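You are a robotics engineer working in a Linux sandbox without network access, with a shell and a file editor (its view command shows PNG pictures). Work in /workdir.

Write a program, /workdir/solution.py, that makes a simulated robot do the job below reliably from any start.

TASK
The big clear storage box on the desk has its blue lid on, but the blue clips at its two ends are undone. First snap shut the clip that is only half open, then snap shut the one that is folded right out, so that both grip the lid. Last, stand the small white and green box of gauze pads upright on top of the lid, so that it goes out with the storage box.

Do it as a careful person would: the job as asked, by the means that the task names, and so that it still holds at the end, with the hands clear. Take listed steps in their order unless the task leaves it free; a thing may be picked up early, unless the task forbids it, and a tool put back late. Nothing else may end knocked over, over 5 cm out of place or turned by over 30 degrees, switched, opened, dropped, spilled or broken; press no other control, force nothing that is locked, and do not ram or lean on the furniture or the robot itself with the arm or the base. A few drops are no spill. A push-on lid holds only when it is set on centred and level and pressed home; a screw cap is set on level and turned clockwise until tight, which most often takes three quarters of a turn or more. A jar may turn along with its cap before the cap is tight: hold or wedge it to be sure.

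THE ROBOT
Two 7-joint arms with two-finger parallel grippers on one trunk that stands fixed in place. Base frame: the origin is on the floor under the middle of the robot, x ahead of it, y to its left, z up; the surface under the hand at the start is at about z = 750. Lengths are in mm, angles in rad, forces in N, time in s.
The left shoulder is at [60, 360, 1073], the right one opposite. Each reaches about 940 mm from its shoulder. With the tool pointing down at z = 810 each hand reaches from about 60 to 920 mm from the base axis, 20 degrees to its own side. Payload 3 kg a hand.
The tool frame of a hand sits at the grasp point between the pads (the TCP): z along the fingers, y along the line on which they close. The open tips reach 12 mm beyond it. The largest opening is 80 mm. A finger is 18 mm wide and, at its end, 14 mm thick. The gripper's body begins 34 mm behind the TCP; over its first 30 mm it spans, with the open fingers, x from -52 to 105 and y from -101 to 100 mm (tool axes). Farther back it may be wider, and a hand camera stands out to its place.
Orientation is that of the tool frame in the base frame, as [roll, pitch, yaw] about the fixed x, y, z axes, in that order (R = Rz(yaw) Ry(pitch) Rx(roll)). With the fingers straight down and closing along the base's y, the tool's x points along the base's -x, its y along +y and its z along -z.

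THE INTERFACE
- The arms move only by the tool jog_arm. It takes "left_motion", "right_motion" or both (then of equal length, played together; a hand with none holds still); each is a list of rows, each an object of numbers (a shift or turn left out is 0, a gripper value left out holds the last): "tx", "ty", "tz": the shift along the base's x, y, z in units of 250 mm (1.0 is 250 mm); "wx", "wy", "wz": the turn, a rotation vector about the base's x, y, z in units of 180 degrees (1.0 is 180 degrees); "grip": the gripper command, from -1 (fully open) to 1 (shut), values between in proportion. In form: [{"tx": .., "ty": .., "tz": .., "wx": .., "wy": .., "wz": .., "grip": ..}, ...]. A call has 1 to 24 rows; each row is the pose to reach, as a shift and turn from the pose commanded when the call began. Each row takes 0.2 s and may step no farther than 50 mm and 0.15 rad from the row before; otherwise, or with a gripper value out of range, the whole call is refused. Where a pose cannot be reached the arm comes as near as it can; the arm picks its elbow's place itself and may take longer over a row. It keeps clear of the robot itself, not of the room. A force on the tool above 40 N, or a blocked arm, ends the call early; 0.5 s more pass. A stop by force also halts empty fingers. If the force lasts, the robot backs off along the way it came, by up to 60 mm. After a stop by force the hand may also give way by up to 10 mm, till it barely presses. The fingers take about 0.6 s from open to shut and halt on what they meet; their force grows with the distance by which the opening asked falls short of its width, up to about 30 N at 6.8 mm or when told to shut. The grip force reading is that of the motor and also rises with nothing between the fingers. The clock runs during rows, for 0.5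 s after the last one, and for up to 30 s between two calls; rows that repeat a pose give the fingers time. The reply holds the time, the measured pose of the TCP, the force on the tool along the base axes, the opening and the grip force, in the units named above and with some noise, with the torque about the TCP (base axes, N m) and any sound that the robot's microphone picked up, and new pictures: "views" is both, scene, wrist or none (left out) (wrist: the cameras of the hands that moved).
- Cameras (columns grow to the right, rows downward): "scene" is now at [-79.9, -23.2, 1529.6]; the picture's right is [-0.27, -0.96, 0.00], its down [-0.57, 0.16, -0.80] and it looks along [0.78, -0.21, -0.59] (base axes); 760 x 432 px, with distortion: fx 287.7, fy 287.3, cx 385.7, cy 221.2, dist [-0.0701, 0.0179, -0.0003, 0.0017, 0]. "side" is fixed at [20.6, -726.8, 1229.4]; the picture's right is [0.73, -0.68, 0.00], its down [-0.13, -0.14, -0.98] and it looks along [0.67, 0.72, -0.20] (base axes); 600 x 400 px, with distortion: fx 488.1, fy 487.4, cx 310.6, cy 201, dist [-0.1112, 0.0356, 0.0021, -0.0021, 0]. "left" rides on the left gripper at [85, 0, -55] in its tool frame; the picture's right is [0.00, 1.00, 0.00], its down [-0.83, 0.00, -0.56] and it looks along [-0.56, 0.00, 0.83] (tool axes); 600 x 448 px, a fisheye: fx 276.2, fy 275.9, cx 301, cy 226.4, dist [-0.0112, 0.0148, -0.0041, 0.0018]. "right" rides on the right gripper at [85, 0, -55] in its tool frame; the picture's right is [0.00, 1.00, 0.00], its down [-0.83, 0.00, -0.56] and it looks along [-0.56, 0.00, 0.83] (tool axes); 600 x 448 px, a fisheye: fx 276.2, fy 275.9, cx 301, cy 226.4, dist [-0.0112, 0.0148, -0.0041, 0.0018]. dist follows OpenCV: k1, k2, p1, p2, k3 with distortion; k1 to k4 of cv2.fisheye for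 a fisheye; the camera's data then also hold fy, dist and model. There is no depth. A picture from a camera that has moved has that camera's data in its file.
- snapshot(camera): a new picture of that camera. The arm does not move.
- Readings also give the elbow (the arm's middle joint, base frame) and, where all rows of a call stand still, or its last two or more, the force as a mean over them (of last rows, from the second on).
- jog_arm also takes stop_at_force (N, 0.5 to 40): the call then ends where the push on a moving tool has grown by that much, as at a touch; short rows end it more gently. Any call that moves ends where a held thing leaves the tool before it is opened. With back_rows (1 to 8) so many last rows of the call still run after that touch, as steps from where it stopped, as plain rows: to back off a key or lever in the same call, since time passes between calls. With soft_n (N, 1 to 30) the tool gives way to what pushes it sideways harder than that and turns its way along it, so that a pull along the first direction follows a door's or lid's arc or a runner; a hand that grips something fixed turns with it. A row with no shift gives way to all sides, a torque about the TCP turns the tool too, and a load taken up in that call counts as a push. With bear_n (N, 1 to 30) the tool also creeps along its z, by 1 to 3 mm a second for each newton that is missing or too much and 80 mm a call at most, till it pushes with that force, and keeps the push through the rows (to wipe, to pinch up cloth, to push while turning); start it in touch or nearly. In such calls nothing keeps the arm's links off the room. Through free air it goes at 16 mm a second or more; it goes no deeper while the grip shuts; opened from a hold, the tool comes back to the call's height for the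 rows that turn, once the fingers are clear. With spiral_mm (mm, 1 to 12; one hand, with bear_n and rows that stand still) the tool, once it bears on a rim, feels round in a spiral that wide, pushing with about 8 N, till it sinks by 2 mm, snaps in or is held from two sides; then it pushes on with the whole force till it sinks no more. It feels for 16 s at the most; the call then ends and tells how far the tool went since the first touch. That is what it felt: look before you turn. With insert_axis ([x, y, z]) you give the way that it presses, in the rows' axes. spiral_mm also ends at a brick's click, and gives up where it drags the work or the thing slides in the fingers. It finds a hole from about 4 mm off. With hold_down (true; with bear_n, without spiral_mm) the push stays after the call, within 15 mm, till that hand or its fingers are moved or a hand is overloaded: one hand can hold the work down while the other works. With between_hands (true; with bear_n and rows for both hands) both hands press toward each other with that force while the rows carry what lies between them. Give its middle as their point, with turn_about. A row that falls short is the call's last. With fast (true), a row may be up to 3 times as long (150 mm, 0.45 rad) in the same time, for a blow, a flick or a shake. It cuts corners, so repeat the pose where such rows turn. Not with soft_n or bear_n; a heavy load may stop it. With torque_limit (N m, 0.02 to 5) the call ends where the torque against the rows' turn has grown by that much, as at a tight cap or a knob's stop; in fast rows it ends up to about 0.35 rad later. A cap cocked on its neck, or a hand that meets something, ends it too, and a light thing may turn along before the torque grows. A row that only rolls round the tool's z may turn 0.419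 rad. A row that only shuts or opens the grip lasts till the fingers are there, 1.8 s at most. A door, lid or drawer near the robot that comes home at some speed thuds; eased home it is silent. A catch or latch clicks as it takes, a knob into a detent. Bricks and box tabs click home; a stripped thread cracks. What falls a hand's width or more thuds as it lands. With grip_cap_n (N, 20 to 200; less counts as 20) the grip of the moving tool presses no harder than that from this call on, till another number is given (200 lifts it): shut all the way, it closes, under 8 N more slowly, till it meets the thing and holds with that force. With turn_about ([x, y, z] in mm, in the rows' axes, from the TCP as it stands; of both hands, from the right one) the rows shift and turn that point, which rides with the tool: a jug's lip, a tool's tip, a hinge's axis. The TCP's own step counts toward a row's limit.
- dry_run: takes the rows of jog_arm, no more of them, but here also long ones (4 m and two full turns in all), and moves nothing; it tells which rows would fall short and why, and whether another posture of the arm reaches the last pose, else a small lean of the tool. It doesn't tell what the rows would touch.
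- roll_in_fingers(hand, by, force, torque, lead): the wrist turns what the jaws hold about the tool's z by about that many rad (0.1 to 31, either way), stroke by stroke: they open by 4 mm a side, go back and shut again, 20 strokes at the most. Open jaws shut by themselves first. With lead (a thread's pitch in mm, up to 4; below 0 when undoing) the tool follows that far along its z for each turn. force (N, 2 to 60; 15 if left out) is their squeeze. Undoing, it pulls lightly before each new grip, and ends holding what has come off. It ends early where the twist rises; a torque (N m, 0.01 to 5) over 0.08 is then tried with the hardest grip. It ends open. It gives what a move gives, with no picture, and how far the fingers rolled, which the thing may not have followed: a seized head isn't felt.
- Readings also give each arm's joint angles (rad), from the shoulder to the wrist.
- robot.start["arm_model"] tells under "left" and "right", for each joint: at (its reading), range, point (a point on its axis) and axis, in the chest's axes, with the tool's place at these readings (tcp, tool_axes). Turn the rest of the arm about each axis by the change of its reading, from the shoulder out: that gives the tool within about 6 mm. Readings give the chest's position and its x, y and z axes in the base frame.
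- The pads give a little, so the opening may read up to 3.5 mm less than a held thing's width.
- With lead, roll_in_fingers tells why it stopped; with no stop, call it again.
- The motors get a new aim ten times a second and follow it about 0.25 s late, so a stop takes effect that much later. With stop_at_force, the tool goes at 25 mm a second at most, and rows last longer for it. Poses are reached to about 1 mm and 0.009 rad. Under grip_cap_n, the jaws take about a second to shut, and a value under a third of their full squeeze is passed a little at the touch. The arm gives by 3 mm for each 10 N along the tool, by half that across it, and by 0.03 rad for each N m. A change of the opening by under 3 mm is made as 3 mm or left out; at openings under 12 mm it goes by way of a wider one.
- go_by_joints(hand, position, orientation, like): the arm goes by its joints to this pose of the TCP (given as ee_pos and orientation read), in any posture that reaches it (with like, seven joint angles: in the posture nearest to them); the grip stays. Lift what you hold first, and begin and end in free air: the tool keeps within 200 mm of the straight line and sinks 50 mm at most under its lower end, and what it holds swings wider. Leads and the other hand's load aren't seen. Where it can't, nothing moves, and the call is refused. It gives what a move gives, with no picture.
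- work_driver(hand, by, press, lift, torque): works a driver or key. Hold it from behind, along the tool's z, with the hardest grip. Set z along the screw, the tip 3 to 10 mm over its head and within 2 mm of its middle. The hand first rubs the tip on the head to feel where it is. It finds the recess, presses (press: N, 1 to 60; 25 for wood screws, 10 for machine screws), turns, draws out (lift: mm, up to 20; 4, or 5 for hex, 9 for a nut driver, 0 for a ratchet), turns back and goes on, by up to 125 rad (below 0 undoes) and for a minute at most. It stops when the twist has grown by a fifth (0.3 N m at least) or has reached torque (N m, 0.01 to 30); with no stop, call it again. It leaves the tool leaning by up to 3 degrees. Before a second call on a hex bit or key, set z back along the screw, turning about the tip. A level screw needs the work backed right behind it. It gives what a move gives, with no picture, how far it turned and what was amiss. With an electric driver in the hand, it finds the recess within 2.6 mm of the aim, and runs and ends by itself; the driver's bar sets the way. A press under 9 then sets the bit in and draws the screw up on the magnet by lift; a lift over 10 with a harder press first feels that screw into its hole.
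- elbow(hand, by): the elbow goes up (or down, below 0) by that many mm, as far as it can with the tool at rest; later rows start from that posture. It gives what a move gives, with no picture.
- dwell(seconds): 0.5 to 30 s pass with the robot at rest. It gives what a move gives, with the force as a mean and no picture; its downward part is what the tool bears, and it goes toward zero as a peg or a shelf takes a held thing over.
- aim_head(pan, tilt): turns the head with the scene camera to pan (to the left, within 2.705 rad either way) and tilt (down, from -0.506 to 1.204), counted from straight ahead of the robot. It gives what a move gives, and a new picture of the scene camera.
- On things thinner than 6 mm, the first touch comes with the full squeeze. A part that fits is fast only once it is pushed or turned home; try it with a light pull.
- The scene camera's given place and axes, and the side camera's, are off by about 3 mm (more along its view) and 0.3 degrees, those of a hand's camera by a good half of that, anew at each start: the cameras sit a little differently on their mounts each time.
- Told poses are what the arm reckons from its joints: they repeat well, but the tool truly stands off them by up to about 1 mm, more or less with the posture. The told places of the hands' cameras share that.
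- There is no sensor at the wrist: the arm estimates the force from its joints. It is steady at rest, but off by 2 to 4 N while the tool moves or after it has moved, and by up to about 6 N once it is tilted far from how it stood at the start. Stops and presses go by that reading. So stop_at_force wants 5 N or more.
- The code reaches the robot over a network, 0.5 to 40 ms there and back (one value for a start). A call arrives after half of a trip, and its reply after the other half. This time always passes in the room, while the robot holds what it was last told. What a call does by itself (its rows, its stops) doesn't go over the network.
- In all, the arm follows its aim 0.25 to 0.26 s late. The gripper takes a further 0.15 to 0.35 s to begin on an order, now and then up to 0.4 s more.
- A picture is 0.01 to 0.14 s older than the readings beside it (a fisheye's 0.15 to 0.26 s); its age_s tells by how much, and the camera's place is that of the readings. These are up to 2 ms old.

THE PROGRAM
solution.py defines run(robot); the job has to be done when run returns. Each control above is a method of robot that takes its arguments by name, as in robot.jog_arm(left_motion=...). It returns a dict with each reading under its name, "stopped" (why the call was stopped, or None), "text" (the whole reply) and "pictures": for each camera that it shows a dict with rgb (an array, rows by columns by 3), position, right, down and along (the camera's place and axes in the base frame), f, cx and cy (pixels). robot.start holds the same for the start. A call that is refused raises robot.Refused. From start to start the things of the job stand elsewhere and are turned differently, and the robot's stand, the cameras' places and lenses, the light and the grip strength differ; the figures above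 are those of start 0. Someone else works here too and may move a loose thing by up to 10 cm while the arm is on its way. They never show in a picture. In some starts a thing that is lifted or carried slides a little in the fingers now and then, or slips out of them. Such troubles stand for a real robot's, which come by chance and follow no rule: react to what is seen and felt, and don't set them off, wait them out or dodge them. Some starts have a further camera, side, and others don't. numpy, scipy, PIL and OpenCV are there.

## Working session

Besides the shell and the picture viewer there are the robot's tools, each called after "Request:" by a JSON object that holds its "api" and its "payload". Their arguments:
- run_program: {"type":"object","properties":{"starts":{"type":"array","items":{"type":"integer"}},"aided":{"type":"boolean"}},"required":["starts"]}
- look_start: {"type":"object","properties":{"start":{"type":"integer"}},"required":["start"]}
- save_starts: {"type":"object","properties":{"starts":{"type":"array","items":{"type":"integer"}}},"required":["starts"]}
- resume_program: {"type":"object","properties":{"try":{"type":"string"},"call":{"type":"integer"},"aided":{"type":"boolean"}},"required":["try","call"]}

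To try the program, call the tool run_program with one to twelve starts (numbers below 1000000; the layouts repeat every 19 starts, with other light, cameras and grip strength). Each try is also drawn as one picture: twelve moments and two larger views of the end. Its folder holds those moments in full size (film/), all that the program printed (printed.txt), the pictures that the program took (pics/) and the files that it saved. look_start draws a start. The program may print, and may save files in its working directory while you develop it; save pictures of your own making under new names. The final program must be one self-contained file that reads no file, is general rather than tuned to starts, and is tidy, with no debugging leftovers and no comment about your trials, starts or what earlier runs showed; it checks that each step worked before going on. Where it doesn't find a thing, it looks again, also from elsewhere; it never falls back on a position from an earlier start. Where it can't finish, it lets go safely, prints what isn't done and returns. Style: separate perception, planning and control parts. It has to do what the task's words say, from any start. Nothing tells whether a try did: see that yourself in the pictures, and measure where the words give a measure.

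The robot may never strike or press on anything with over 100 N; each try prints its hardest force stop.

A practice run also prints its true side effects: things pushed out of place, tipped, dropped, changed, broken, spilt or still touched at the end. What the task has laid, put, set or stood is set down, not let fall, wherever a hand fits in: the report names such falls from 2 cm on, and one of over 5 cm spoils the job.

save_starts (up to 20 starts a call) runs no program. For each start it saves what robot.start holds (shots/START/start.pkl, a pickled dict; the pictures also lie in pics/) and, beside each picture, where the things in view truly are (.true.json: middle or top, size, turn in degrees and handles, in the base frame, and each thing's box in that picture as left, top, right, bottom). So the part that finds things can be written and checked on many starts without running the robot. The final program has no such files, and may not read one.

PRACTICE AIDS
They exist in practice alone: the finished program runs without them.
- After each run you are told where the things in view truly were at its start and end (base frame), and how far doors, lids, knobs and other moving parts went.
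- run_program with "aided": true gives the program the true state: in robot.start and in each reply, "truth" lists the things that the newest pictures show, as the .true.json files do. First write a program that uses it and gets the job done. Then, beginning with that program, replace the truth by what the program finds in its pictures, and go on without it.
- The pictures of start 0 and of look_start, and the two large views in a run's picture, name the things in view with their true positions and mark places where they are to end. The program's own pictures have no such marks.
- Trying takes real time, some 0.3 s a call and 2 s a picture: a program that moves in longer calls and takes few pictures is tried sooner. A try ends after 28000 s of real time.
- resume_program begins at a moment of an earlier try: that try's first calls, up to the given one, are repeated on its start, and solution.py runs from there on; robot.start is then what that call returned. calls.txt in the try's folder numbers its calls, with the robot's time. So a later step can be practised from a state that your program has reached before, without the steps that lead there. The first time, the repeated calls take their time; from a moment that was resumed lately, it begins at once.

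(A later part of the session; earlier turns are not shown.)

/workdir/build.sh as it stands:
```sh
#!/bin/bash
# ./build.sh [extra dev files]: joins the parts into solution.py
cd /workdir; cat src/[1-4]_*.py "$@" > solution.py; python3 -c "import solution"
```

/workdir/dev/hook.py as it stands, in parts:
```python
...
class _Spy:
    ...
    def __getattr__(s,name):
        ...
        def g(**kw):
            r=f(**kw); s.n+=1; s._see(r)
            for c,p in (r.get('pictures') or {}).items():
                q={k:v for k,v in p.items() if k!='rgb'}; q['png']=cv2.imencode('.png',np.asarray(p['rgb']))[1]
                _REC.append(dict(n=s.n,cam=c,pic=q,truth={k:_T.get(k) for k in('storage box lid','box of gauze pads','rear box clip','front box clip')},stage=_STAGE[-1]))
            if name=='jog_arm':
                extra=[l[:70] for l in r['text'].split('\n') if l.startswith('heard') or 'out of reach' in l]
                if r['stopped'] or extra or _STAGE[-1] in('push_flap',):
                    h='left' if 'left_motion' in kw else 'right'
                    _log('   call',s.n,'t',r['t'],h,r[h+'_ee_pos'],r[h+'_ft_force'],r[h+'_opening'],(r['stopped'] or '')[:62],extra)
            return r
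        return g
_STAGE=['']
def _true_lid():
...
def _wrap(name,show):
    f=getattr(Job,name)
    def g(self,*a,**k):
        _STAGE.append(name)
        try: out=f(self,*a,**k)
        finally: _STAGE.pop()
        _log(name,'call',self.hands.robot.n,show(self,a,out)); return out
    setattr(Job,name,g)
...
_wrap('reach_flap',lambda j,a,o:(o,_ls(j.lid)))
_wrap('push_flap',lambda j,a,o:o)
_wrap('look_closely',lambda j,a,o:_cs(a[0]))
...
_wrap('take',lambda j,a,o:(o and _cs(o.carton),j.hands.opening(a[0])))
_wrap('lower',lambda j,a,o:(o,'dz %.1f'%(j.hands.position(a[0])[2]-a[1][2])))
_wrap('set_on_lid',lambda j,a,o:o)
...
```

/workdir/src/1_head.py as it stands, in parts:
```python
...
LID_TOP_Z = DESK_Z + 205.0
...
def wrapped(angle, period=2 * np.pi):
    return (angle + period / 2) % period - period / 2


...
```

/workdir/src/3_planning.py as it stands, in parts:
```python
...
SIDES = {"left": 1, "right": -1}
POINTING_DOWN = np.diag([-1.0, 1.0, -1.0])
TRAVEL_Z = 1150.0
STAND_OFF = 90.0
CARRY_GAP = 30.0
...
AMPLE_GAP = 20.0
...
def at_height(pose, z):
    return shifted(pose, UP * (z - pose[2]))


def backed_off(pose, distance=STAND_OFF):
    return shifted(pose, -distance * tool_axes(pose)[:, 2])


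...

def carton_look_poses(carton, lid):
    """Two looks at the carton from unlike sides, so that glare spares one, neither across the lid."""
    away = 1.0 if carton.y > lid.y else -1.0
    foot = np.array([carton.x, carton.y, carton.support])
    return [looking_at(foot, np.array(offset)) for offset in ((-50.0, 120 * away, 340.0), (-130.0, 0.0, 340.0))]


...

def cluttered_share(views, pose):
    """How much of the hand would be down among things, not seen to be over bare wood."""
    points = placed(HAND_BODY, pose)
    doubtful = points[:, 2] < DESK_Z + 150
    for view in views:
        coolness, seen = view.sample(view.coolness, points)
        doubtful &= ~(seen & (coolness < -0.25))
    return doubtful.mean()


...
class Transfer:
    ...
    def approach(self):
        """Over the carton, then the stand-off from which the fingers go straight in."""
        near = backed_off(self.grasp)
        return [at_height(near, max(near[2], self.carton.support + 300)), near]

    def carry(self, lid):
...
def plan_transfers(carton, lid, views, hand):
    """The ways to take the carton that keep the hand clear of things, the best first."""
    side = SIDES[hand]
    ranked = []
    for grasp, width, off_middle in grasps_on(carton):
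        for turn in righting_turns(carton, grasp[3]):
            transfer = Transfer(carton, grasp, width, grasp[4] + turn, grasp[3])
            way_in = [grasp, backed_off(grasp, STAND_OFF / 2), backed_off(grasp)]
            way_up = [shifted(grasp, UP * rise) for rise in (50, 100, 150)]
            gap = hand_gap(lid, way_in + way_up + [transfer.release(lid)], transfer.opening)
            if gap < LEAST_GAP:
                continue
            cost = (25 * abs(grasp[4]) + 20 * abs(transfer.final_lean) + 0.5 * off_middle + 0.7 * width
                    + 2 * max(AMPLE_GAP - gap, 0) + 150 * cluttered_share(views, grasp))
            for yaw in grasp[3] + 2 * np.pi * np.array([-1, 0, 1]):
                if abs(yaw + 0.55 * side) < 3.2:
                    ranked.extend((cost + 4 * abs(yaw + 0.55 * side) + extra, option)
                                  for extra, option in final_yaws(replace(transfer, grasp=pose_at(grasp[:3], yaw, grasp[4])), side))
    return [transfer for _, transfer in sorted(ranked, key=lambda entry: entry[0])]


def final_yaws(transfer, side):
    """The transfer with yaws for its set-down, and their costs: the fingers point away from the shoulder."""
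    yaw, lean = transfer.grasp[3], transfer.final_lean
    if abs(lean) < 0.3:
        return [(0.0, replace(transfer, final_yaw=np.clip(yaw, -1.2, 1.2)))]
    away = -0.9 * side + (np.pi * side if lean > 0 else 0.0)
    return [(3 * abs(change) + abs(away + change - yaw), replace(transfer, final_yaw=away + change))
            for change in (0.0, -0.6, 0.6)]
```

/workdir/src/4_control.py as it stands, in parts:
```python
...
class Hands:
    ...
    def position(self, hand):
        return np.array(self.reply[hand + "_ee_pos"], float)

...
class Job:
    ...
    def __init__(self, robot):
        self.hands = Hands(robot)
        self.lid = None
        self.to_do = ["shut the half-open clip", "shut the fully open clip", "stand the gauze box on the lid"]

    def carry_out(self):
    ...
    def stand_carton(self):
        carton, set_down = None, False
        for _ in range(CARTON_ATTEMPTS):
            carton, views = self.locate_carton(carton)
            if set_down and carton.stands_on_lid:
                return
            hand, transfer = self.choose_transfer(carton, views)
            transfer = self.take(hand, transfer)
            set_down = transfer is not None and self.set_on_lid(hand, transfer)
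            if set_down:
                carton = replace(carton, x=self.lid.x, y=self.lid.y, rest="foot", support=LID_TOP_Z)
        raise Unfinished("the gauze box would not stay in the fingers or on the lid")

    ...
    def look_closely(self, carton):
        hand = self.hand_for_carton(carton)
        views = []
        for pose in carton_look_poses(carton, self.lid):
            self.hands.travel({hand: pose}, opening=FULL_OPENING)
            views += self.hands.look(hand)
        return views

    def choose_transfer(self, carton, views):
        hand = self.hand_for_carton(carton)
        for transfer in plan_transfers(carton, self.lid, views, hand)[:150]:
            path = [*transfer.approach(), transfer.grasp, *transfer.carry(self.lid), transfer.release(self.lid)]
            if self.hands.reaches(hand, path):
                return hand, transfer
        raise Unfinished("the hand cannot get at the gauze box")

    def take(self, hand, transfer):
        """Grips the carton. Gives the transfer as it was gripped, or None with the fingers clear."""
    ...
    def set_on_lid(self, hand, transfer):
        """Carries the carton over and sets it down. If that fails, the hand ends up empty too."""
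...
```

```bash
cd /workdir && python3 - <<'E'
import re
p='src/3_planning.py'; s=open(p).read()
s=s.replace('''    away = 1.0 if carton.y > lid.y else -1.0
    foot''','''    away = SIDES[hand] if carton.support == LID_TOP_Z else np.sign(carton.y - lid.y)
    foot''')
s=s.replace("def carton_look_poses(carton, lid):","def carton_look_poses(carton, lid, hand):")
s=s.replace('''        near = backed_off(self.grasp)
        return [at_height(near, max(near[2], self.carton.support + 300)), near]
''','''        return [at_height(self.grasp, self.carton.support + 300), backed_off(self.grasp)]
''')
s=s.replace('''def cluttered_share(''','''def arm_strain(hand, pose):
    """By how much the wrist would be too near the shoulder or too far from it for comfort."""
    wrist = backed_off(pose, WRIST_BEHIND_TCP)[:3]
    distance = np.linalg.norm(wrist - LEFT_SHOULDER * [1, SIDES[hand], 1])
    return max(EASY_REACH[0] - distance, distance - EASY_REACH[1], 0.0)


def cluttered_share(''')
s=s.replace('''TRAVEL_Z = 1150.0
''','''LEFT_SHOULDER = np.array([60.0, 360.0, 1073.0])
WRIST_BEHIND_TCP = 207.0
EASY_REACH = (300.0, 740.0)
TRAVEL_Z = 1150.0
''')
s=s.replace('''+ 2 * max(AMPLE_GAP - gap, 0) + 150 * cluttered_share(views, grasp))''','''+ 2 * max(AMPLE_GAP - gap, 0) + 150 * cluttered_share(views, grasp)
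                    + 0.5 * max(arm_strain(hand, pose) for pose in way_in))''')
open(p,'w').write(s)
p='src/4_control.py'; s=open(p).read()
s=s.replace("carton_look_poses(carton, self.lid)","carton_look_poses(carton, self.lid, hand)")
s=s.replace('''        self.lid = None
        self.to_do''','''        self.lid = None
        self.failed_grasps = []
        self.to_do''')
s=s.replace('''            hand, transfer = self.choose_transfer(carton, views)
            transfer = self.take(hand, transfer)
            set_down = transfer is not None and self.set_on_lid(hand, transfer)
''','''            hand, planned = self.choose_transfer(carton, views)
            transfer = self.take(hand, planned)
            if transfer is None:
                self.failed_grasps.append(planned.grasp)
            set_down = transfer is not None and self.set_on_lid(hand, transfer)
''')
s=s.replace('''[:150]:
            path =''','''[:150]:
            if any(np.all(np.abs(transfer.grasp - failed) < (7, 7, 7, 0.1, 0.1)) for failed in self.failed_grasps):
                continue
            path =''')
open(p,'w').write(s)
E
cat tools/t_plan.py; python3 tools/t_plan.py 2>&1 | tail -45
```

```text
from util import *
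for s in range(19):
    T=things(s); L=true_lid(T); g=T['box of gauze pads']; out=''
    for rest in ('foot','face','side'):
        c=Carton(g['centre'][0],g['centre'][1],np.radians(g['yaw']),rest,DESK_Z); t=time.time()
        P=plan_transfers(c,L,[],'left')
        if P: p=P[0]; out+=' | %d w%.0f %s y%.0f l%.0f>y%.0f l%.0f'%(len(P),p.width,((p.grasp[:3]-c.centre)@turn_z(p.grasp[3])).round()[[0,2]].astype(int),*np.degrees([*p.grasp[3:],p.final_yaw,p.final_lean]))
        else: out+=' | none'
    print(s,out,'%.1fs'%(time.time()-t))
0  | 228 w26 [ 0 28] y-40 l0>y-40 l0 | 36 w72 [-10   5] y50 l-15>y128 l75 | 9 w26 [ 0 25] y140 l-15>y128 l75 0.2s
1  | 276 w26 [ 0 28] y6 l0>y6 l0 | 30 w72 [-10   5] y96 l-15>y128 l75 | 60 w26 [ 0 25] y-174 l-15>y128 l75 0.2s
2  | 276 w26 [ 0 28] y-20 l0>y-20 l0 | 36 w72 [-10   5] y-110 l-15>y128 l75 | 54 w26 [-10  23] y-20 l-15>y128 l75 0.2s
3  | 225 w26 [ 0 29] y-64 l0>y-64 l0 | 36 w72 [-10   5] y26 l-15>y128 l75 | 12 w26 [ 0 25] y116 l-15>y128 l75 0.2s
4  | 264 w26 [ 0 28] y19 l0>y19 l0 | 36 w72 [-10   5] y-71 l-15>y128 l75 | 54 w26 [-10  23] y19 l-15>y128 l75 0.2s
5  | 276 w26 [ 0 28] y3 l0>y3 l0 | 30 w72 [-10   5] y93 l-15>y128 l75 | 63 w26 [ 0 25] y-177 l-15>y128 l75 0.2s
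6  | 150 w26 [-20  28] y-20 l0>y-20 l0 | none | none 0.2s
7  | 270 w26 [ 0 28] y21 l0>y21 l0 | 27 w72 [-10   5] y111 l-15>y128 l75 | 63 w26 [ 0 25] y-159 l-15>y128 l75 0.2s
8  | 264 w26 [ 0 29] y44 l0>y44 l0 | 30 w72 [-10   5] y134 l-15>y128 l75 | 54 w26 [-10  23] y-136 l-15>y128 l75 0.2s
9  | 379 w26 [ 0 28] y-30 l0>y-30 l0 | 33 w72 [-10   5] y60 l-15>y128 l75 | 93 w26 [-10  23] y150 l-15>y128 l75 0.2s
10  | 264 w26 [ 0 28] y-117 l0>y-69 l0 | 36 w72 [-10   5] y-207 l-15>y128 l75 | 54 w26 [-10  23] y-117 l-15>y128 l75 0.2s
11  | 83 w26 [ 0 28] y-95 l0>y-69 l0 | none | 54 w26 [-10  23] y-95 l-15>y128 l75 0.2s
12  | 276 w26 [ 0 28] y-109 l0>y-69 l0 | 36 w72 [-10   5] y-199 l-15>y128 l75 | 54 w26 [-10  23] y-109 l-15>y128 l75 0.2s
13  | 70 w26 [-20  28] y-50 l0>y-50 l0 | none | none 0.2s
14  | 221 w26 [ 0 28] y-95 l0>y-69 l0 | 36 w72 [-10   5] y-5 l-15>y128 l75 | 6 w26 [ 0 25] y85 l-15>y128 l75 0.2s
15  | 36 w26 [20 35] y-195 l38>y128 l38 | 9 w72 [-30   6] y-105 l-22>y128 l67 | 24 w26 [30 21] y-195 l30>y-52 l-60 0.2s
16  | 270 w26 [ 0 29] y14 l0>y14 l0 | 36 w72 [-10   5] y-76 l-15>y128 l75 | 57 w26 [-10  23] y14 l-15>y128 l75 0.2s
17  | 282 w26 [ 0 28] y-36 l0>y-36 l0 | 36 w72 [-10   5] y-126 l-15>y128 l75 | 54 w26 [-10  23] y-36 l-15>y128 l75 0.2s
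18  | 258 w26 [ 0 28] y-96 l0>y-69 l0 | 36 w72 [-10   5] y-186 l-15>y128 l75 | 54 w26 [-10  23] y-96 l-15>y128 l75 0.2s
```

```bash
cd /workdir && python3 - <<'E'
p='src/3_planning.py'; s=open(p).read()
i=s.index('def final_yaws')
s=s[:i]+'''def final_yaws(transfer, side):
    """The transfer with yaws for its set-down, and their costs.

    The more the hand leans, the better it points away from its shoulder.
    """
    yaw, lean = transfer.grasp[3], transfer.final_lean
    away = -0.9 * side + (np.pi * side if lean > 0.1 else 0.0)
    return [(3 * abs(final - yaw) + 10 * lean ** 2 * abs(wrapped(final - away)), replace(transfer, final_yaw=final))
            for final in (yaw, away, away - 0.6, away + 0.6)]


'''
open(p,'w').write(s)
p='dev/hook.py'; s=open(p).read()
s=s.replace("l[:70]","l[:170]")
s=s.replace("_wrap('lower',lambda j,a,o:(o,'dz %.1f'%(j.hands.position(a[0])[2]-a[1][2])))","_wrap('lower',lambda j,a,o:(o,'dz %.1f'%(j.hands.position(a[0])[2]-a[1][2]),[_T.get('box of gauze pads',{}).get(k) for k in('centre','tilt')]))")
s=s.replace("or _STAGE[-1] in('push_flap',):","or (_STAGE[-1] in('push_flap',) and np.abs(r['left_ft_force']+r['right_ft_force']).max()>16):")
s=s.replace("            if name=='jog_arm':\n","            if name=='jog_arm' and _STAGE[-1]=='push_flap':\n                h='left' if 'left_motion' in kw else 'right'; _F.append(r[h+'_ft_force'])\n            if name=='jog_arm':\n")
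s=s.replace("_STAGE=['']","_STAGE=['']; _F=[]")
s=s.replace("_wrap('push_flap',lambda j,a,o:o)","def _pf(j,a,o):\n    F=list(_F); _F.clear(); return o,len(F),'peak',max(F,key=np.linalg.norm)\n_wrap('push_flap',_pf)")
open(p,'w').write(s)
E
./build.sh dev/hook.py; python3 tools/t_plan.py | sed -n '11p;16p'
```

```text
10  | 512 w26 [ 0 28] y-117 l0>y-117 l0 | 48 w72 [-10   5] y-207 l-15>y-207 l75 | 72 w26 [-10  23] y-117 l-15>y128 l75 0.2s
15  | 48 w26 [20 35] y-195 l38>y-195 l38 | 12 w72 [30  6] y75 l38>y-52 l-52 | 32 w26 [30 21] y-195 l30>y-52 l-60 0.2s
```

Request:
{"api": "run_program", "payload": {"starts": [6,7,11,13,15,12,16,17], "aided": true}}

```text
start 6: the program ran to its end; ended at 87 s after 64 calls; force stops 1, the hardest at 40 N; side effects: none; picture: runs/011_start6/film.png
truly, at the start (base frame, mm): rear box clip middle [638.0, 335.0, 927.0], turned to 42.0 degrees (shut 0.0, open 80.0); front box clip middle [602.0, -269.0, 913.0], turned to 80.0 degrees (shut 0.0, open 80.0); box of gauze pads middle [568.0, 455.0, 802.0], turned -20.0 degrees; storage box lid middle [620.0, 39.0, 940.0], turned 177.0 degrees; folded hand towel middle [626.0, 139.0, 782.0], turned 177.0 degrees; storage box middle [620.0, 39.0, 837.0], turned 177.0 degrees
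truly, at the end (base frame, mm): rear box clip middle [637.0, 316.0, 930.0], turned to -0.0 degrees (shut 0.0, open 80.0); front box clip middle [603.0, -238.0, 930.0], turned to -0.0 degrees (shut 0.0, open 80.0); box of gauze pads middle [618.0, 37.0, 1008.0], turned -20.0 degrees; storage box lid middle [620.0, 39.0, 940.0], turned 177.0 degrees; sharps bin flap middle [872.0, -464.0, 898.0], turned to 150.0 degrees (shut 0.0, open 150.0)
truly, parts that move: rear box clip turns from 0 (shut) to 80 (open) degrees: 42 at the start, -0 to 42 on the way, -0 at the end; front box clip turns from 0 (shut) to 80 (open) degrees: 80 at the start, -0 to 80 on the way, -0 at the end; sharps bin flap turns from 0 (shut) to 150 (open) degrees: 150 at the start, 150 to 150 on the way, 150 at the end
Done: both clips are shut and the gauze box stands on the lid.

start 7: the program ran to its end; ended at 85 s after 59 calls; force stops 2, the hardest at 40 N; side effects: none; picture: runs/011_start7/film.png
truly, at the start (base frame, mm): rear box clip middle [502.0, 359.0, 927.0], turned to 42.0 degrees (shut 0.0, open 80.0); front box clip middle [696.0, -214.0, 913.0], turned to 80.0 degrees (shut 0.0, open 80.0); box of gauze pads middle [529.0, 615.0, 802.0], turned 21.0 degrees; storage box lid middle [597.0, 78.0, 940.0], turned -161.0 degrees
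truly, at the end (base frame, mm): rear box clip middle [508.0, 341.0, 930.0], turned to -0.0 degrees (shut 0.0, open 80.0); front box clip middle [686.0, -185.0, 930.0], turned to -0.0 degrees (shut 0.0, open 80.0); box of gauze pads middle [598.0, 77.0, 1008.0], turned 21.0 degrees; storage box lid middle [597.0, 78.0, 940.0], turned -161.0 degrees; sharps bin flap middle [872.0, -514.0, 898.0], turned to 150.0 degrees (shut 0.0, open 150.0)
truly, parts that move: rear box clip turns from 0 (shut) to 80 (open) degrees: 42 at the start, 0 to 42 on the way, -0 at the end; front box clip turns from 0 (shut) to 80 (open) degrees: 80 at the start, -0 to 80 on the way, -0 at the end; sharps bin flap turns from 0 (shut) to 150 (open) degrees: 150 at the start, 150 to 150 on the way, 150 at the end; sticky roll turns from 0 (shut) to 360 (open) degrees: -0 at the start, -0 to -0 on the way, -0 at the end
Done: both clips are shut and the gauze box stands on the lid.

start 11: the program ran to its end; ended at 88 s after 62 calls; force stops 0; side effects: none; picture: runs/011_start11/film.png
truly, at the start (base frame, mm): rear box clip middle [530.0, 224.0, 927.0], turned to 42.0 degrees (shut 0.0, open 80.0); front box clip middle [616.0, -375.0, 913.0], turned to 80.0 degrees (shut 0.0, open 80.0); box of gauze pads middle [605.0, 301.0, 802.0], turned 85.0 degrees; storage box lid middle [572.0, -70.0, 940.0], turned -172.0 degrees; storage box middle [572.0, -70.0, 837.0], turned -172.0 degrees; folded hand towel middle [586.0, -169.0, 782.0], turned -172.0 degrees
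truly, at the end (base frame, mm): rear box clip middle [532.0, 205.0, 930.0], turned to -0.0 degrees (shut 0.0, open 80.0); front box clip middle [612.0, -344.0, 930.0], turned to -0.0 degrees (shut 0.0, open 80.0); box of gauze pads middle [571.0, -71.0, 1008.0], turned 84.0 degrees; storage box lid middle [572.0, -70.0, 940.0], turned -172.0 degrees; sharps bin flap middle [822.0, -564.0, 898.0], turned to 150.0 degrees (shut 0.0, open 150.0)
truly, parts that move: rear box clip turns from 0 (shut) to 80 (open) degrees: 42 at the start, -0 to 42 on the way, -0 at the end; front box clip turns from 0 (shut) to 80 (open) degrees: 80 at the start, -0 to 80 on the way, -0 at the end; sharps bin flap turns from 0 (shut) to 150 (open) degrees: 150 at the start, 150 to 150 on the way, 150 at the end; kitchen scale tare button slides from 0 (shut) to 2 (open) mm: -0 at the start, -0 to -0 on the way, -0 at the end
Done: both clips are shut and the gauze box stands on the lid.

start 13: the program ran to its end; ended at 107 s after 75 calls; force stops 1, the hardest at 40 N; side effects: none; picture: runs/011_start13/film.png
truly, at the start (base frame, mm): rear box clip middle [630.0, 197.0, 927.0], turned to 42.0 degrees (shut 0.0, open 80.0); front box clip middle [630.0, -408.0, 913.0], turned to 80.0 degrees (shut 0.0, open 80.0); box of gauze pads middle [460.0, 228.0, 802.0], turned -50.0 degrees; storage box lid middle [630.0, -100.0, 940.0], turned -180.0 degrees
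truly, at the end (base frame, mm): rear box clip middle [630.0, 177.0, 930.0], turned to -0.0 degrees (shut 0.0, open 80.0); front box clip middle [630.0, -377.0, 930.0], turned to -0.0 degrees (shut 0.0, open 80.0); box of gauze pads middle [630.0, -103.0, 1008.0], turned -48.0 degrees; storage box lid middle [630.0, -100.0, 940.0], turned -180.0 degrees; sharps bin flap middle [872.0, -564.0, 898.0], turned to 150.0 degrees (shut 0.0, open 150.0)
truly, parts that move: rear box clip turns from 0 (shut) to 80 (open) degrees: 42 at the start, -0 to 42 on the way, -0 at the end; front box clip turns from 0 (shut) to 80 (open) degrees: 80 at the start, 0 to 80 on the way, -0 at the end; sharps bin flap turns from 0 (shut) to 150 (open) degrees: 150 at the start, 150 to 150 on the way, 150 at the end; kitchen scale tare button slides from 0 (shut) to 2 (open) mm: -0 at the start, -0 to -0 on the way, -0 at the end
Done: both clips are shut and the gauze box stands on the lid.

start 15: the program ran to its end; ended at 87 s after 60 calls; force stops 1, the hardest at 40 N; side effects: none; picture: runs/011_start15/film.png
truly, at the start (base frame, mm): rear box clip middle [672.0, 281.0, 927.0], turned to 42.0 degrees (shut 0.0, open 80.0); front box clip middle [630.0, -322.0, 913.0], turned to 80.0 degrees (shut 0.0, open 80.0); box of gauze pads middle [513.0, 319.0, 802.0], turned 165.0 degrees; storage box lid middle [651.0, -15.0, 940.0], turned 176.0 degrees; folded hand towel middle [658.0, 85.0, 782.0], turned 176.0 degrees
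truly, at the end (base frame, mm): rear box clip middle [670.0, 262.0, 930.0], turned to -0.0 degrees (shut 0.0, open 80.0); front box clip middle [632.0, -291.0, 930.0], turned to -0.0 degrees (shut 0.0, open 80.0); box of gauze pads middle [651.0, -17.0, 1008.0], turned -142.0 degrees; storage box lid middle [651.0, -15.0, 940.0], turned 176.0 degrees; sharps bin flap middle [872.0, -514.0, 898.0], turned to 150.0 degrees (shut 0.0, open 150.0)
truly, parts that move: rear box clip turns from 0 (shut) to 80 (open) degrees: 42 at the start, 0 to 42 on the way, -0 at the end; front box clip turns from 0 (shut) to 80 (open) degrees: 80 at the start, -0 to 80 on the way, -0 at the end; sharps bin flap turns from 0 (shut) to 150 (open) degrees: 150 at the start, 150 to 150 on the way, 150 at the end
Done: both clips are shut and the gauze box stands on the lid.

start 12: the program ran to its end; ended at 93 s after 65 calls; force stops 2, the hardest at 40 N; side effects: none; picture: runs/011_start12/film.png
truly, at the start (base frame, mm): rear box clip middle [630.0, 197.0, 927.0], turned to 42.0 degrees (shut 0.0, open 80.0); front box clip middle [630.0, -408.0, 913.0], turned to 80.0 degrees (shut 0.0, open 80.0); box of gauze pads middle [586.0, 492.0, 802.0], turned 71.0 degrees; storage box lid middle [630.0, -100.0, 940.0], turned -180.0 degrees
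truly, at the end (base frame, mm): rear box clip middle [630.0, 178.0, 930.0], turned to -0.0 degrees (shut 0.0, open 80.0); front box clip middle [630.0, -377.0, 930.0], turned to -0.0 degrees (shut 0.0, open 80.0); box of gauze pads middle [628.0, -99.0, 1008.0], turned 71.0 degrees; storage box lid middle [630.0, -99.0, 940.0], turned 180.0 degrees; sharps bin flap middle [872.0, -564.0, 898.0], turned to 150.0 degrees (shut 0.0, open 150.0)
truly, parts that move: rear box clip turns from 0 (shut) to 80 (open) degrees: 42 at the start, 0 to 42 on the way, -0 at the end; front box clip turns from 0 (shut) to 80 (open) degrees: 80 at the start, 0 to 80 on the way, -0 at the end; sharps bin flap turns from 0 (shut) to 150 (open) degrees: 150 at the start, 150 to 150 on the way, 150 at the end; kitchen scale tare button slides from 0 (shut) to 2 (open) mm: -0 at the start, -0 to -0 on the way, -0 at the end; sticky roll turns from 0 (shut) to 360 (open) degrees: -0 at the start, -0 to -0 on the way, -0 at the end
Done: both clips are shut and the gauze box stands on the lid.

start 16: the program ran to its end; ended at 136 s after 93 calls; force stops 2, the hardest at 40 N; side effects: none; picture: runs/011_start16/film.png
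truly, at the start (base frame, mm): rear box clip middle [621.0, 268.0, 927.0], turned to 42.0 degrees (shut 0.0, open 80.0); front box clip middle [643.0, -337.0, 913.0], turned to 80.0 degrees (shut 0.0, open 80.0); box of gauze pads middle [699.0, 527.0, 802.0], turned -166.0 degrees; storage box lid middle [632.0, -29.0, 940.0], turned -178.0 degrees; storage box middle [632.0, -29.0, 837.0], turned -178.0 degrees
truly, at the end (base frame, mm): rear box clip middle [622.0, 248.0, 930.0], turned to -0.0 degrees (shut 0.0, open 80.0); front box clip middle [642.0, -306.0, 930.0], turned to -0.0 degrees (shut 0.0, open 80.0); box of gauze pads middle [699.0, 527.0, 802.0], turned -166.0 degrees; storage box lid middle [632.0, -29.0, 940.0], turned -178.0 degrees
truly, parts that move: rear box clip turns from 0 (shut) to 80 (open) degrees: 42 at the start, -0 to 42 on the way, -0 at the end; front box clip turns from 0 (shut) to 80 (open) degrees: 80 at the start, -0 to 80 on the way, -0 at the end; sharps bin flap turns from 0 (shut) to 150 (open) degrees: 150 at the start, 150 to 150 on the way, 150 at the end; kitchen scale tare button slides from 0 (shut) to 2 (open) mm: -0 at the start, -0 to -0 on the way, -0 at the end; sticky roll turns from 0 (shut) to 360 (open) degrees: -0 at the start, -0 to -0 on the way, -0 at the end
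Stopped, as the gauze box was not found. Not done: stand the gauze box on the lid.

start 17: the program ran to its end; ended at 84 s after 60 calls; force stops 0; side effects: none; picture: runs/011_start17/film.png
truly, at the start (base frame, mm): rear box clip middle [507.0, 165.0, 927.0], turned to 42.0 degrees (shut 0.0, open 80.0); front box clip middle [562.0, -437.0, 913.0], turned to 80.0 degrees (shut 0.0, open 80.0); box of gauze pads middle [540.0, 450.0, 802.0], turned 144.0 degrees; storage box lid middle [534.0, -130.0, 940.0], turned -175.0 degrees; storage box middle [534.0, -130.0, 837.0], turned -175.0 degrees; folded hand towel middle [543.0, -230.0, 782.0], turned -175.0 degrees
truly, at the end (base frame, mm): rear box clip middle [508.0, 146.0, 930.0], turned to -0.0 degrees (shut 0.0, open 80.0); front box clip middle [560.0, -406.0, 930.0], turned to -0.0 degrees (shut 0.0, open 80.0); box of gauze pads middle [533.0, -131.0, 1008.0], turned 143.0 degrees; storage box lid middle [534.0, -130.0, 940.0], turned -175.0 degrees; sharps bin flap middle [822.0, -564.0, 898.0], turned to 150.0 degrees (shut 0.0, open 150.0); folded hand towel middle [543.0, -230.0, 782.0], turned -175.0 degrees
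truly, parts that move: rear box clip turns from 0 (shut) to 80 (open) degrees: 42 at the start, -0 to 42 on the way, -0 at the end; front box clip turns from 0 (shut) to 80 (open) degrees: 80 at the start, -0 to 80 on the way, -0 at the end; sharps bin flap turns from 0 (shut) to 150 (open) degrees: 150 at the start, 150 to 150 on the way, 150 at the end; kitchen scale tare button slides from 0 (shut) to 2 (open) mm: -0 at the start, -0 to -0 on the way, -0 at the end
Done: both clips are shut and the gauze box stands on the lid.
```

```bash
cd /workdir && for s in 6 7 11 13 15 12 16 17; do echo "== $s"; grep -v "truth change\|look_closely" runs/011_start$s/log.txt | cut -c1-210; done
```

```text
== 6
locate_lid call 1 ('lid err', [-1.1, 0.0, 0.3], 'clips', 42.0, 80.0)
inspect_clips call 4 ((1, -1), [35.0, 84.0], ('lid err', [1.0, 3.6, 0.2], 'clips', 42.0, 80.0))
reach_flap call 10 (True, ('lid err', [5.2, 3.8, -0.0], 'clips', 42.0, 80.0))
   call 18 t 18.6 left [640.3, 294.3, 954.0] [-4.9, 0.8, 11.4] 0.0  ['heard: click']
push_flap call 18 (True, 8, 'peak', [-5.5, 4.4, 11.1])
inspect_clips call 20 ((1,), [-2.0], ('lid err', [1.6, 4.1, 0.6], 'clips', -0.0, 80.0))
reach_flap call 26 (True, ('lid err', [4.8, -2.0, 0.3], 'clips', -0.0, 80.0))
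   call 35 t 36.8 right [610.8, -215.2, 953.5] [1.0, -1.1, 3.3] 0.3 stopped in row 1 (right hand): the force on the tool passed it ['heard: click']
push_flap call 35 (True, 9, 'peak', [0.1, -4.8, 15.0])
inspect_clips call 37 ((-1,), [-2.0], ('lid err', [1.1, -1.4, -0.5], 'clips', -0.0, -0.0))
   cartons ['foot 568 457 161: 1.33', 'head 567 457 161: 0.87', 'face 802 166 250: 0.69']
   cartons ['foot 569 457 161: 1.42', 'head 570 457 161: 0.65', 'foot 411 449 91: 0.58']
locate_carton call 48 ('foot 750 (569 457 161) err [-0.3, -2.3, 0.5] 1', ('lid err', [0.3, -0.9, 0.6], 'clips', -0.0, -0.0))
choose_transfer call 49 ('left', np.float64(26.000000000000007), [-20.0, 0.0, 28.5], [-19.5, 0.0, -19.5, 0.0])
take call 54 ('foot 750 (570 457 161) err [-1.3, -1.0, -0.5] 1', 25.4)
   call 57 t 74.9 left [601.5, 44.3, 1035.6] [-0.9, 0.7, 0.9] 25.4 stopped in row 1 (left hand): the force on the tool changed by []
lower call 57 (True, 'dz -0.4', [[619.0, 37.0, 1008.0], 0])
set_on_lid call 59 True
   cartons ['foot 619 40 161: 1.56', 'foot 765 39 154: 0.83', 'head 619 39 161: 0.70']
locate_carton call 63 ('foot 955 (619 40 161) err [-0.4, -2.8, -0.5] 1', ('lid err', [0.3, -0.9, 0.6], 'clips', -0.0, -0.0))
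== 7
locate_lid call 1 ('lid err', [-5.0, 8.2, 0.2], 'clips', 42.0, 80.0)
inspect_clips call 4 ((1, -1), [32.0, 75.0], ('lid err', [0.8, -1.3, -0.0], 'clips', 42.0, 80.0))
reach_flap call 8 (True, ('lid err', [1.3, 3.7, 0.0], 'clips', 42.0, 80.0))
   call 16 t 17.6 left [515.9, 320.6, 953.0] [-1.1, 0.2, 3.3] 0.2 stopped in row 1 (left hand): the force on the tool passed its ['heard: click']
push_flap call 16 (True, 8, 'peak', [-4.8, 3.4, 14.2])
inspect_clips call 18 ((1,), [-2.0], ('lid err', [1.1, -1.2, 0.1], 'clips', -0.0, 80.0))
reach_flap call 22 (True, ('lid err', [-1.7, -3.8, 0.2], 'clips', -0.0, 80.0))
   call 30 t 33.2 right [678.5, -164.8, 953.2] [-1.4, -0.2, 1.8] 0.0 stopped in row 1 (right hand): the force on the tool passed it ['heard: click']
push_flap call 30 (True, 8, 'peak', [-0.7, -2.8, 8.8])
inspect_clips call 32 ((-1,), [-3.0], ('lid err', [-0.6, -1.0, 0.2], 'clips', -0.0, -0.0))
   cartons ['foot 528 612 22: 1.39', 'side 853 716 -1: 0.68', 'face 798 68 116: 0.67']
   cartons ['foot 529 614 21: 1.42', 'head 529 614 22: 0.62', 'side 404 475 270: 0.60']
locate_carton call 43 ('foot 750 (529 614 21) err [-0.0, -0.6, 0.5] 0', ('lid err', [-0.7, -1.2, -0.5], 'clips', -0.0, -0.0))
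choose_transfer call 44 ('left', np.float64(26.0), [0.0, 0.0, 28.5], [21.1, 0.0, 21.1, 0.0])
take call 49 ('foot 750 (528 613 22) err [-2.3, 0.3, -0.5] 0', 25.2)
   call 52 t 74.2 left [596.9, 76.1, 1035.9] [-1.6, -0.2, 3.7] 25.2 stopped in row 1 (left hand): the force on the tool changed by []
lower call 52 (True, 'dz -0.1', [[598.0, 77.0, 1008.0], 0])
set_on_lid call 54 True
   cartons ['foot 598 76 20: 1.43', 'head 598 74 22: 0.78', 'foot 749 81 20: 0.74']
locate_carton call 58 ('foot 955 (598 76 20) err [-0.3, -1.4, -0.5] -1', ('lid err', [-0.7, -1.2, -0.5], 'clips', -0.0, -0.0))
== 11
locate_lid call 1 ('lid err', [-1.0, 0.5, -0.2], 'clips', 42.0, 80.0)
inspect_clips call 4 ((1, -1), [40.0, 79.0], ('lid err', [-0.7, -0.6, -0.2], 'clips', 42.0, 80.0))
reach_flap call 10 (True, ('lid err', [1.9, 3.9, -0.3], 'clips', 42.0, 80.0))
   call 16 t 17.1 left [539.2, 184.3, 953.0] [-1.4, -0.5, 4.3] 0.0  ['heard: click']
push_flap call 16 (True, 6, 'peak', [-3.1, 2.3, 6.4])
inspect_clips call 18 ((1,), [-1.0], ('lid err', [1.0, 2.2, 0.1], 'clips', -0.0, 80.0))
reach_flap call 24 (True, ('lid err', [2.6, 0.5, 2.1], 'clips', -0.0, 80.0))
   call 33 t 34.2 right [619.3, -317.7, 953.4] [-3.6, -2.1, 13.1] 0.0  ['heard: click']
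push_flap call 33 (True, 9, 'peak', [-3.6, -2.1, 13.1])
inspect_clips call 35 ((-1,), [-2.0], ('lid err', [-0.2, -2.7, -0.2], 'clips', 0.0, -0.0))
   cartons ['foot 606 302 84: 1.35', 'foot 640 -218 62: 0.75', 'foot 359 305 93: 0.74']
   cartons ['foot 608 302 84: 1.39', 'head 608 301 84: 0.60', 'side 620 293 257: 0.47']
locate_carton call 46 ('foot 750 (608 302 84) err [1.1, -2.5, 0.5] -1', ('lid err', [-0.9, -1.1, -0.3], 'clips', 0.0, -0.0))
choose_transfer call 47 ('left', np.float64(26.000000000000007), [0.0, 0.0, 28.5], [-95.7, 0.0, -95.7, 0.0])
take call 52 ('foot 750 (606 300 84) err [-0.7, 0.3, -0.5] -0', 25.2)
   call 55 t 74.3 left [571.1, -71.3, 1035.9] [-0.9, 0.4, 0.7] 25.2 stopped in row 1 (left hand): the force on the tool changed by []
lower call 55 (True, 'dz -0.1', [[571.0, -71.0, 1008.0], 0])
set_on_lid call 57 True
   cartons ['foot 572 -70 84: 1.47', 'head 573 -69 84: 0.78', 'foot 750 -139 113: 0.50']
locate_carton call 61 ('foot 955 (572 -70 84) err [1.2, -1.2, -0.5] -0', ('lid err', [-0.9, -1.1, -0.3], 'clips', -0.0, -0.0))
== 13
locate_lid call 1 ('lid err', [4.1, -0.5, -0.1], 'clips', 42.0, 80.0)
inspect_clips call 4 ((1, -1), [40.0, 77.0], ('lid err', [-1.3, 1.0, 0.2], 'clips', 42.0, 80.0))
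reach_flap call 10 (True, ('lid err', [6.0, 2.7, -0.8], 'clips', 42.0, 80.0))
   call 17 t 17.4 left [639.7, 155.5, 953.3] [-1.9, 0.4, 8.5] 0.0  ['heard: click']
push_flap call 17 (True, 7, 'peak', [-1.9, 0.4, 8.5])
inspect_clips call 19 ((1,), [-2.0], ('lid err', [-1.2, 3.3, 0.4], 'clips', -0.0, 80.0))
reach_flap call 25 (True, ('lid err', [-0.5, -0.5, 0.2], 'clips', -0.0, 80.0))
   call 33 t 33.6 right [630.6, -353.1, 953.8] [-1.3, -2.8, 1.5] 9.6 stopped in row 1 (right hand): the force on the tool passed it ['heard: click']
push_flap call 33 (True, 8, 'peak', [-4.8, -4.5, 11.8])
inspect_clips call 35 ((-1,), [-3.0], ('lid err', [-1.1, -0.1, -0.3], 'clips', -0.0, -0.0))
   cartons ['foot 459 229 129: 0.98', 'side 768 86 134: 0.63', 'side 542 961 -1: 0.62']
   cartons ['foot 460 231 130: 1.60', 'foot 362 277 -1: 0.62', 'head 460 231 129: 0.60']
locate_carton call 46 ('foot 750 (460 231 130) err [2.5, -2.1, 0.5] -0', ('lid err', [-1.8, 0.4, -0.1], 'clips', -0.0, -0.0))
choose_transfer call 47 ('left', np.float64(26.000000000000007), [0.0, 0.0, 33.0], [-50.5, -7.5, -50.5, -7.5])
take call 52 ('foot 750 (460 234 133) err [4.8, 0.3, -0.5] 0', 25.4)
   call 53 t 66.5 left [459.3, 234.6, 925.7] [0.9, -0.6, -0.1] 17.4 stopped in row 4 (left hand): the held thing left the tool; th []
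set_on_lid call 55 False
   cartons ['foot 459 237 132: 1.61', 'foot 363 277 -9: 0.63', 'head 460 236 132: 0.60']
locate_carton call 59 ('foot 750 (459 237 132) err [1.1, -1.3, 0.5] -1', ('lid err', [-1.8, 0.4, -0.1], 'clips', -0.0, -0.0))
choose_transfer call 60 ('left', np.float64(26.000000000000007), [-10.0, 0.0, 28.5], [-47.5, 0.0, -47.5, 0.0])
take call 65 ('foot 750 (460 239 137) err [3.5, -0.4, -0.5] -0', 25.4)
   call 68 t 94.6 left [621.3, -92.5, 1036.0] [-0.3, -0.2, -0.1] 25.4 stopped in row 1 (left hand): the force on the tool changed by []
lower call 68 (True, 'dz 0.0', [[630.0, -103.0, 1008.0], 0])
set_on_lid call 70 True
   cartons ['foot 629 -102 132: 1.59', 'foot 759 -130 71: 0.79', 'foot 806 -167 94: 0.67']
locate_carton call 74 ('foot 955 (629 -102 132) err [1.5, -0.4, -0.5] -0', ('lid err', [-1.8, 0.4, -0.1], 'clips', -0.0, -0.0))
== 15
locate_lid call 1 ('lid err', [-3.9, -3.1, -0.1], 'clips', 42.0, 80.0)
inspect_clips call 4 ((1, -1), [39.0, 77.0], ('lid err', [-2.2, -0.2, 0.3], 'clips', 42.0, 80.0))
reach_flap call 8 (True, ('lid err', [-0.3, 3.1, -0.3], 'clips', 42.0, 80.0))
   call 15 t 17.2 left [670.4, 239.2, 953.3] [-0.5, 0.4, -0.3] 1.9 stopped in row 1 (left hand): the force on the tool passed its ['heard: click']
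push_flap call 15 (True, 7, 'peak', [-1.9, 3.3, 7.8])
inspect_clips call 17 ((1,), [-2.0], ('lid err', [-3.2, 1.5, 0.2], 'clips', -0.0, 80.0))
reach_flap call 23 (True, ('lid err', [7.4, -0.4, 0.5], 'clips', -0.0, 80.0))
   call 30 t 32.5 right [643.0, -269.1, 952.9] [-3.5, 1.8, 7.4] 0.0  ['heard: click']
push_flap call 30 (True, 7, 'peak', [-3.9, -0.4, 7.9])
inspect_clips call 32 ((-1,), [-2.0], ('lid err', [-0.8, -1.2, -0.5], 'clips', -0.0, -0.0))
   cartons ['foot 511 317 165: 1.53', 'head 511 318 165: 0.70', 'side 852 718 1: 0.70']
   cartons ['foot 511 318 165: 1.46', 'face 361 230 268: 0.66', 'head 392 337 87: 0.61']
locate_carton call 43 ('foot 750 (511 318 165) err [1.9, 1.4, 0.5] 0', ('lid err', [-1.7, 0.0, 0.1], 'clips', -0.0, -0.0))
choose_transfer call 44 ('left', np.float64(72.0), [0.0, 0.0, 27.0], [75.0, 60.0, 128.4, 60.0])
take call 49 ('foot 750 (515 321 165) err [-0.2, -2.3, -0.5] 0', 70.1)
   call 52 t 71.1 left [649.4, -14.7, 1049.5] [-1.2, 0.6, 1.6] 70.1 stopped in row 1 (left hand): the force on the tool changed by []
   call 53 t 72.6 left [649.1, -15.3, 1034.6] [-1.6, 1.6, 2.1] 70.1 stopped in row 1 (left hand): the force on the tool changed by []
lower call 53 (True, 'dz 0.1', [[651.0, -17.0, 1008.0], 0])
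set_on_lid call 55 True
   cartons ['foot 650 -18 39: 1.51', 'head 650 -17 39: 0.79', 'foot 822 -81 90: 0.63']
locate_carton call 59 ('foot 955 (650 -18 39) err [-1.2, -0.1, -0.5] 1', ('lid err', [-1.7, 0.0, 0.1], 'clips', -0.0, -0.0))
== 12
locate_lid call 1 ('lid err', [-0.1, -2.9, 0.2], 'clips', 42.0, 80.0)
inspect_clips call 4 ((1, -1), [34.0, 71.0], ('lid err', [-1.1, 1.4, -0.3], 'clips', 42.0, 80.0))
reach_flap call 8 (True, ('lid err', [-2.3, 2.4, -0.1], 'clips', 42.0, 80.0))
   call 17 t 17.7 left [627.9, 156.3, 954.7] [-9.0, 4.0, 16.4] 0.0  []
   call 18 t 18.4 left [628.1, 155.9, 954.3] [-7.6, 6.1, 18.0] 0.0  []
   call 19 t 19.0 left [628.0, 153.5, 952.6] [-0.8, -0.1, 2.8] 0.0 stopped in row 1 (left hand): the force on the tool passed its ['heard: click']
push_flap call 19 (True, 11, 'peak', [-7.6, 6.1, 18.0])
inspect_clips call 21 ((1,), [-2.0], ('lid err', [-1.1, 1.3, -0.3], 'clips', 0.0, 80.0))
reach_flap call 27 (True, ('lid err', [7.7, -0.3, 0.3], 'clips', 0.0, 80.0))
   call 36 t 36.0 right [638.4, -353.4, 952.7] [0.6, -0.4, 1.5] 6.8 stopped in row 1 (right hand): the force on the tool passed it ['heard: click']
push_flap call 36 (True, 9, 'peak', [-3.3, -2.3, 12.2])
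inspect_clips call 38 ((-1,), [-2.0], ('lid err', [-0.1, 0.9, -1.0], 'clips', -0.0, -0.0))
   cartons ['foot 585 492 71: 1.41', 'head 586 493 71: 0.75', 'side 802 52 314: 0.71']
   cartons ['foot 587 492 71: 1.42', 'head 587 492 71: 0.71', 'head 411 467 91: 0.57']
locate_carton call 49 ('foot 750 (587 492 71) err [0.6, -0.6, 0.5] 0', ('lid err', [-1.7, 2.1, -0.2], 'clips', -0.0, -0.0))
choose_transfer call 50 ('left', np.float64(26.000000000000007), [0.0, 0.0, 28.5], [-108.8, 0.0, -108.8, 0.0])
take call 55 ('foot 750 (586 494 71) err [2.0, -0.1, -0.5] 1', 25.4)
   call 58 t 79.6 left [628.5, -96.7, 1035.0] [-0.4, -0.1, 0.5] 25.4 stopped in row 1 (left hand): the force on the tool changed by []
lower call 58 (True, 'dz -1.0', [[628.0, -99.0, 1008.0], 0])
set_on_lid call 60 True
   cartons ['foot 627 -99 71: 1.52', 'head 627 -99 71: 0.76', 'foot 804 -135 94: 0.58']
locate_carton call 64 ('foot 955 (627 -99 71) err [-0.3, 0.7, -0.5] 0', ('lid err', [-1.7, 2.1, -0.2], 'clips', -0.0, -0.0))
== 16
locate_lid call 1 ('lid err', [4.6, -1.6, 0.2], 'clips', 42.0, 80.0)
inspect_clips call 4 ((1, -1), [39.0, 84.0], ('lid err', [-2.1, 2.2, -0.2], 'clips', 42.0, 80.0))
reach_flap call 8 (True, ('lid err', [2.2, 4.5, -0.4], 'clips', 42.0, 80.0))
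   call 18 t 19.4 left [626.4, 226.5, 952.8] [-0.1, 2.4, 3.2] 10.0 stopped in row 1 (left hand): the force on the tool passed its ['heard: click']
push_flap call 18 (True, 10, 'peak', [-5.6, 7.2, 15.7])
inspect_clips call 20 ((1,), [-1.0], ('lid err', [-2.0, 3.0, 0.5], 'clips', -0.0, 80.0))
reach_flap call 26 (True, ('lid err', [4.0, -1.7, 0.4], 'clips', -0.0, 80.0))
   call 35 t 36.6 right [646.4, -283.0, 953.5] [-0.4, -2.8, 6.3] 6.9 stopped in row 1 (right hand): the force on the tool passed it ['heard: click']
push_flap call 35 (True, 9, 'peak', [-4.1, -1.9, 14.0])
inspect_clips call 37 ((-1,), [-2.0], ('lid err', [-1.5, -3.0, -0.5], 'clips', -0.0, -0.0))
   cartons ['side 807 144 93: 0.70', 'side 785 192 321: 0.62', 'face 773 -761 181: 0.62']
   call 45 t 54.6 left [823.9, 281.2, 1102.3] [-0.6, 2.4, 0.0] 80.0  ['left hand out of reach, approached as far as the arm can: row 10 (row 10: the arm is stretched; short by 24.0 mm and 0.0 rad)']
   cartons ['side 944 58 93: 0.47', 'side 953 26 96: 0.45', 'foot 949 70 96: 0.36']
   call 50 t 64.7 right [714.3, -750.8, 1115.3] [1.3, 0.8, 0.3] 80.0  ['right hand out of reach, approached as far as the arm can: row 10 (row 10: the arm is stretched; short by 37.0 mm and 0.0 rad)']
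   call 52 t 65.7 right [715.3, -750.9, 1114.0] [0.0, 0.4, 1.9] 80.0  ['right hand out of reach, approached as far as the arm can: row 2 (row 2: the arm is stretched; short by 20.0 mm and 0.0 rad)']
   cartons ['foot 745 -707 91: 0.75', 'side 602 -865 -1: 0.68', 'side 746 -714 270: 0.58']
   call 54 t 68.3 right [715.5, -752.1, 1112.5] [0.8, 1.3, 1.6] 80.0  ['right hand out of reach, approached as far as the arm can: row 2 (row 2: the arm is stretched; short by 33.0 mm and 0.0 rad)']
   cartons ['foot 747 -700 91: 0.61', 'side 746 -760 90: 0.53', 'side 775 -864 181: 0.51']
   cartons ['side 404 548 252: 0.78', 'foot 397 528 72: 0.71', 'side 404 548 72: 0.68']
   cartons ['side 378 724 236: 0.40', 'foot 344 706 94: 0.36', 'side 382 730 55: 0.32']
   cartons ['side 608 245 -1: 0.44', 'foot 457 428 89: 0.42', 'head 680 255 -7: 0.40']
   cartons ['foot 697 529 15: 0.69', 'side 478 -21 104: 0.56', 'side 427 -631 89: 0.55']
   cartons ['foot 698 527 16: 0.87', 'face 697 516 10: 0.38', 'foot 703 357 91: 0.35']
   cartons ['foot 697 528 16: 0.90', 'face 696 516 8: 0.36', 'face 697 513 183: 0.31']
   cartons ['foot 314 -16 93: 0.59', 'head 386 -227 104: 0.50', 'side 383 115 1: 0.47']
== 17
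locate_lid call 1 ('lid err', [-2.8, 0.2, 0.2], 'clips', 42.0, 80.0)
inspect_clips call 4 ((1, -1), [35.0, 77.0], ('lid err', [-1.3, -1.7, 0.2], 'clips', 42.0, 80.0))
reach_flap call 10 (True, ('lid err', [1.2, 0.8, -0.5], 'clips', 42.0, 80.0))
   call 16 t 16.0 left [513.9, 123.1, 953.4] [-1.3, 0.1, 7.5] 0.0  ['heard: click']
push_flap call 16 (True, 6, 'peak', [-1.3, 0.1, 7.5])
inspect_clips call 18 ((1,), [-2.0], ('lid err', [-1.8, -1.0, 0.4], 'clips', 0.0, 80.0))
reach_flap call 24 (True, ('lid err', [4.5, -2.2, 0.4], 'clips', 0.0, 80.0))
   call 31 t 31.4 right [564.4, -383.1, 954.0] [-2.7, -0.7, 9.5] 0.0  ['heard: click']
push_flap call 31 (True, 7, 'peak', [-2.7, -0.7, 9.5])
inspect_clips call 33 ((-1,), [-2.0], ('lid err', [0.3, -2.2, -0.5], 'clips', -0.0, -0.0))
   cartons ['foot 539 448 143: 1.53', 'head 539 449 143: 0.73', 'foot 837 -250 90: 0.69']
   cartons ['foot 540 448 143: 1.53', 'head 540 448 144: 0.64', 'side 358 297 94: 0.59']
locate_carton call 44 ('foot 750 (540 448 143) err [-1.0, 1.6, 0.5] -1', ('lid err', [-0.5, -1.6, 0.0], 'clips', -0.0, -0.0))
choose_transfer call 45 ('left', np.float64(26.000000000000007), [0.0, 0.0, 28.5], [-36.7, 0.0, -36.7, 0.0])
take call 50 ('foot 750 (540 448 143) err [-1.6, -0.1, -0.5] -0', 25.2)
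   call 53 t 71.5 left [533.6, -131.6, 1036.6] [0.6, -0.7, 1.7] 25.2 stopped in row 1 (left hand): the force on the tool changed by []
lower call 53 (True, 'dz 0.6', [[533.0, -131.0, 1008.0], 0])
set_on_lid call 55 True
   cartons ['foot 532 -133 143: 1.50', 'side 696 -148 141: 0.76', 'head 532 -132 142: 0.69']
locate_carton call 59 ('foot 955 (532 -133 143) err [0.1, 2.1, -0.5] -0', ('lid err', [-0.5, -1.6, 0.0], 'clips', -0.0, -0.0))
```

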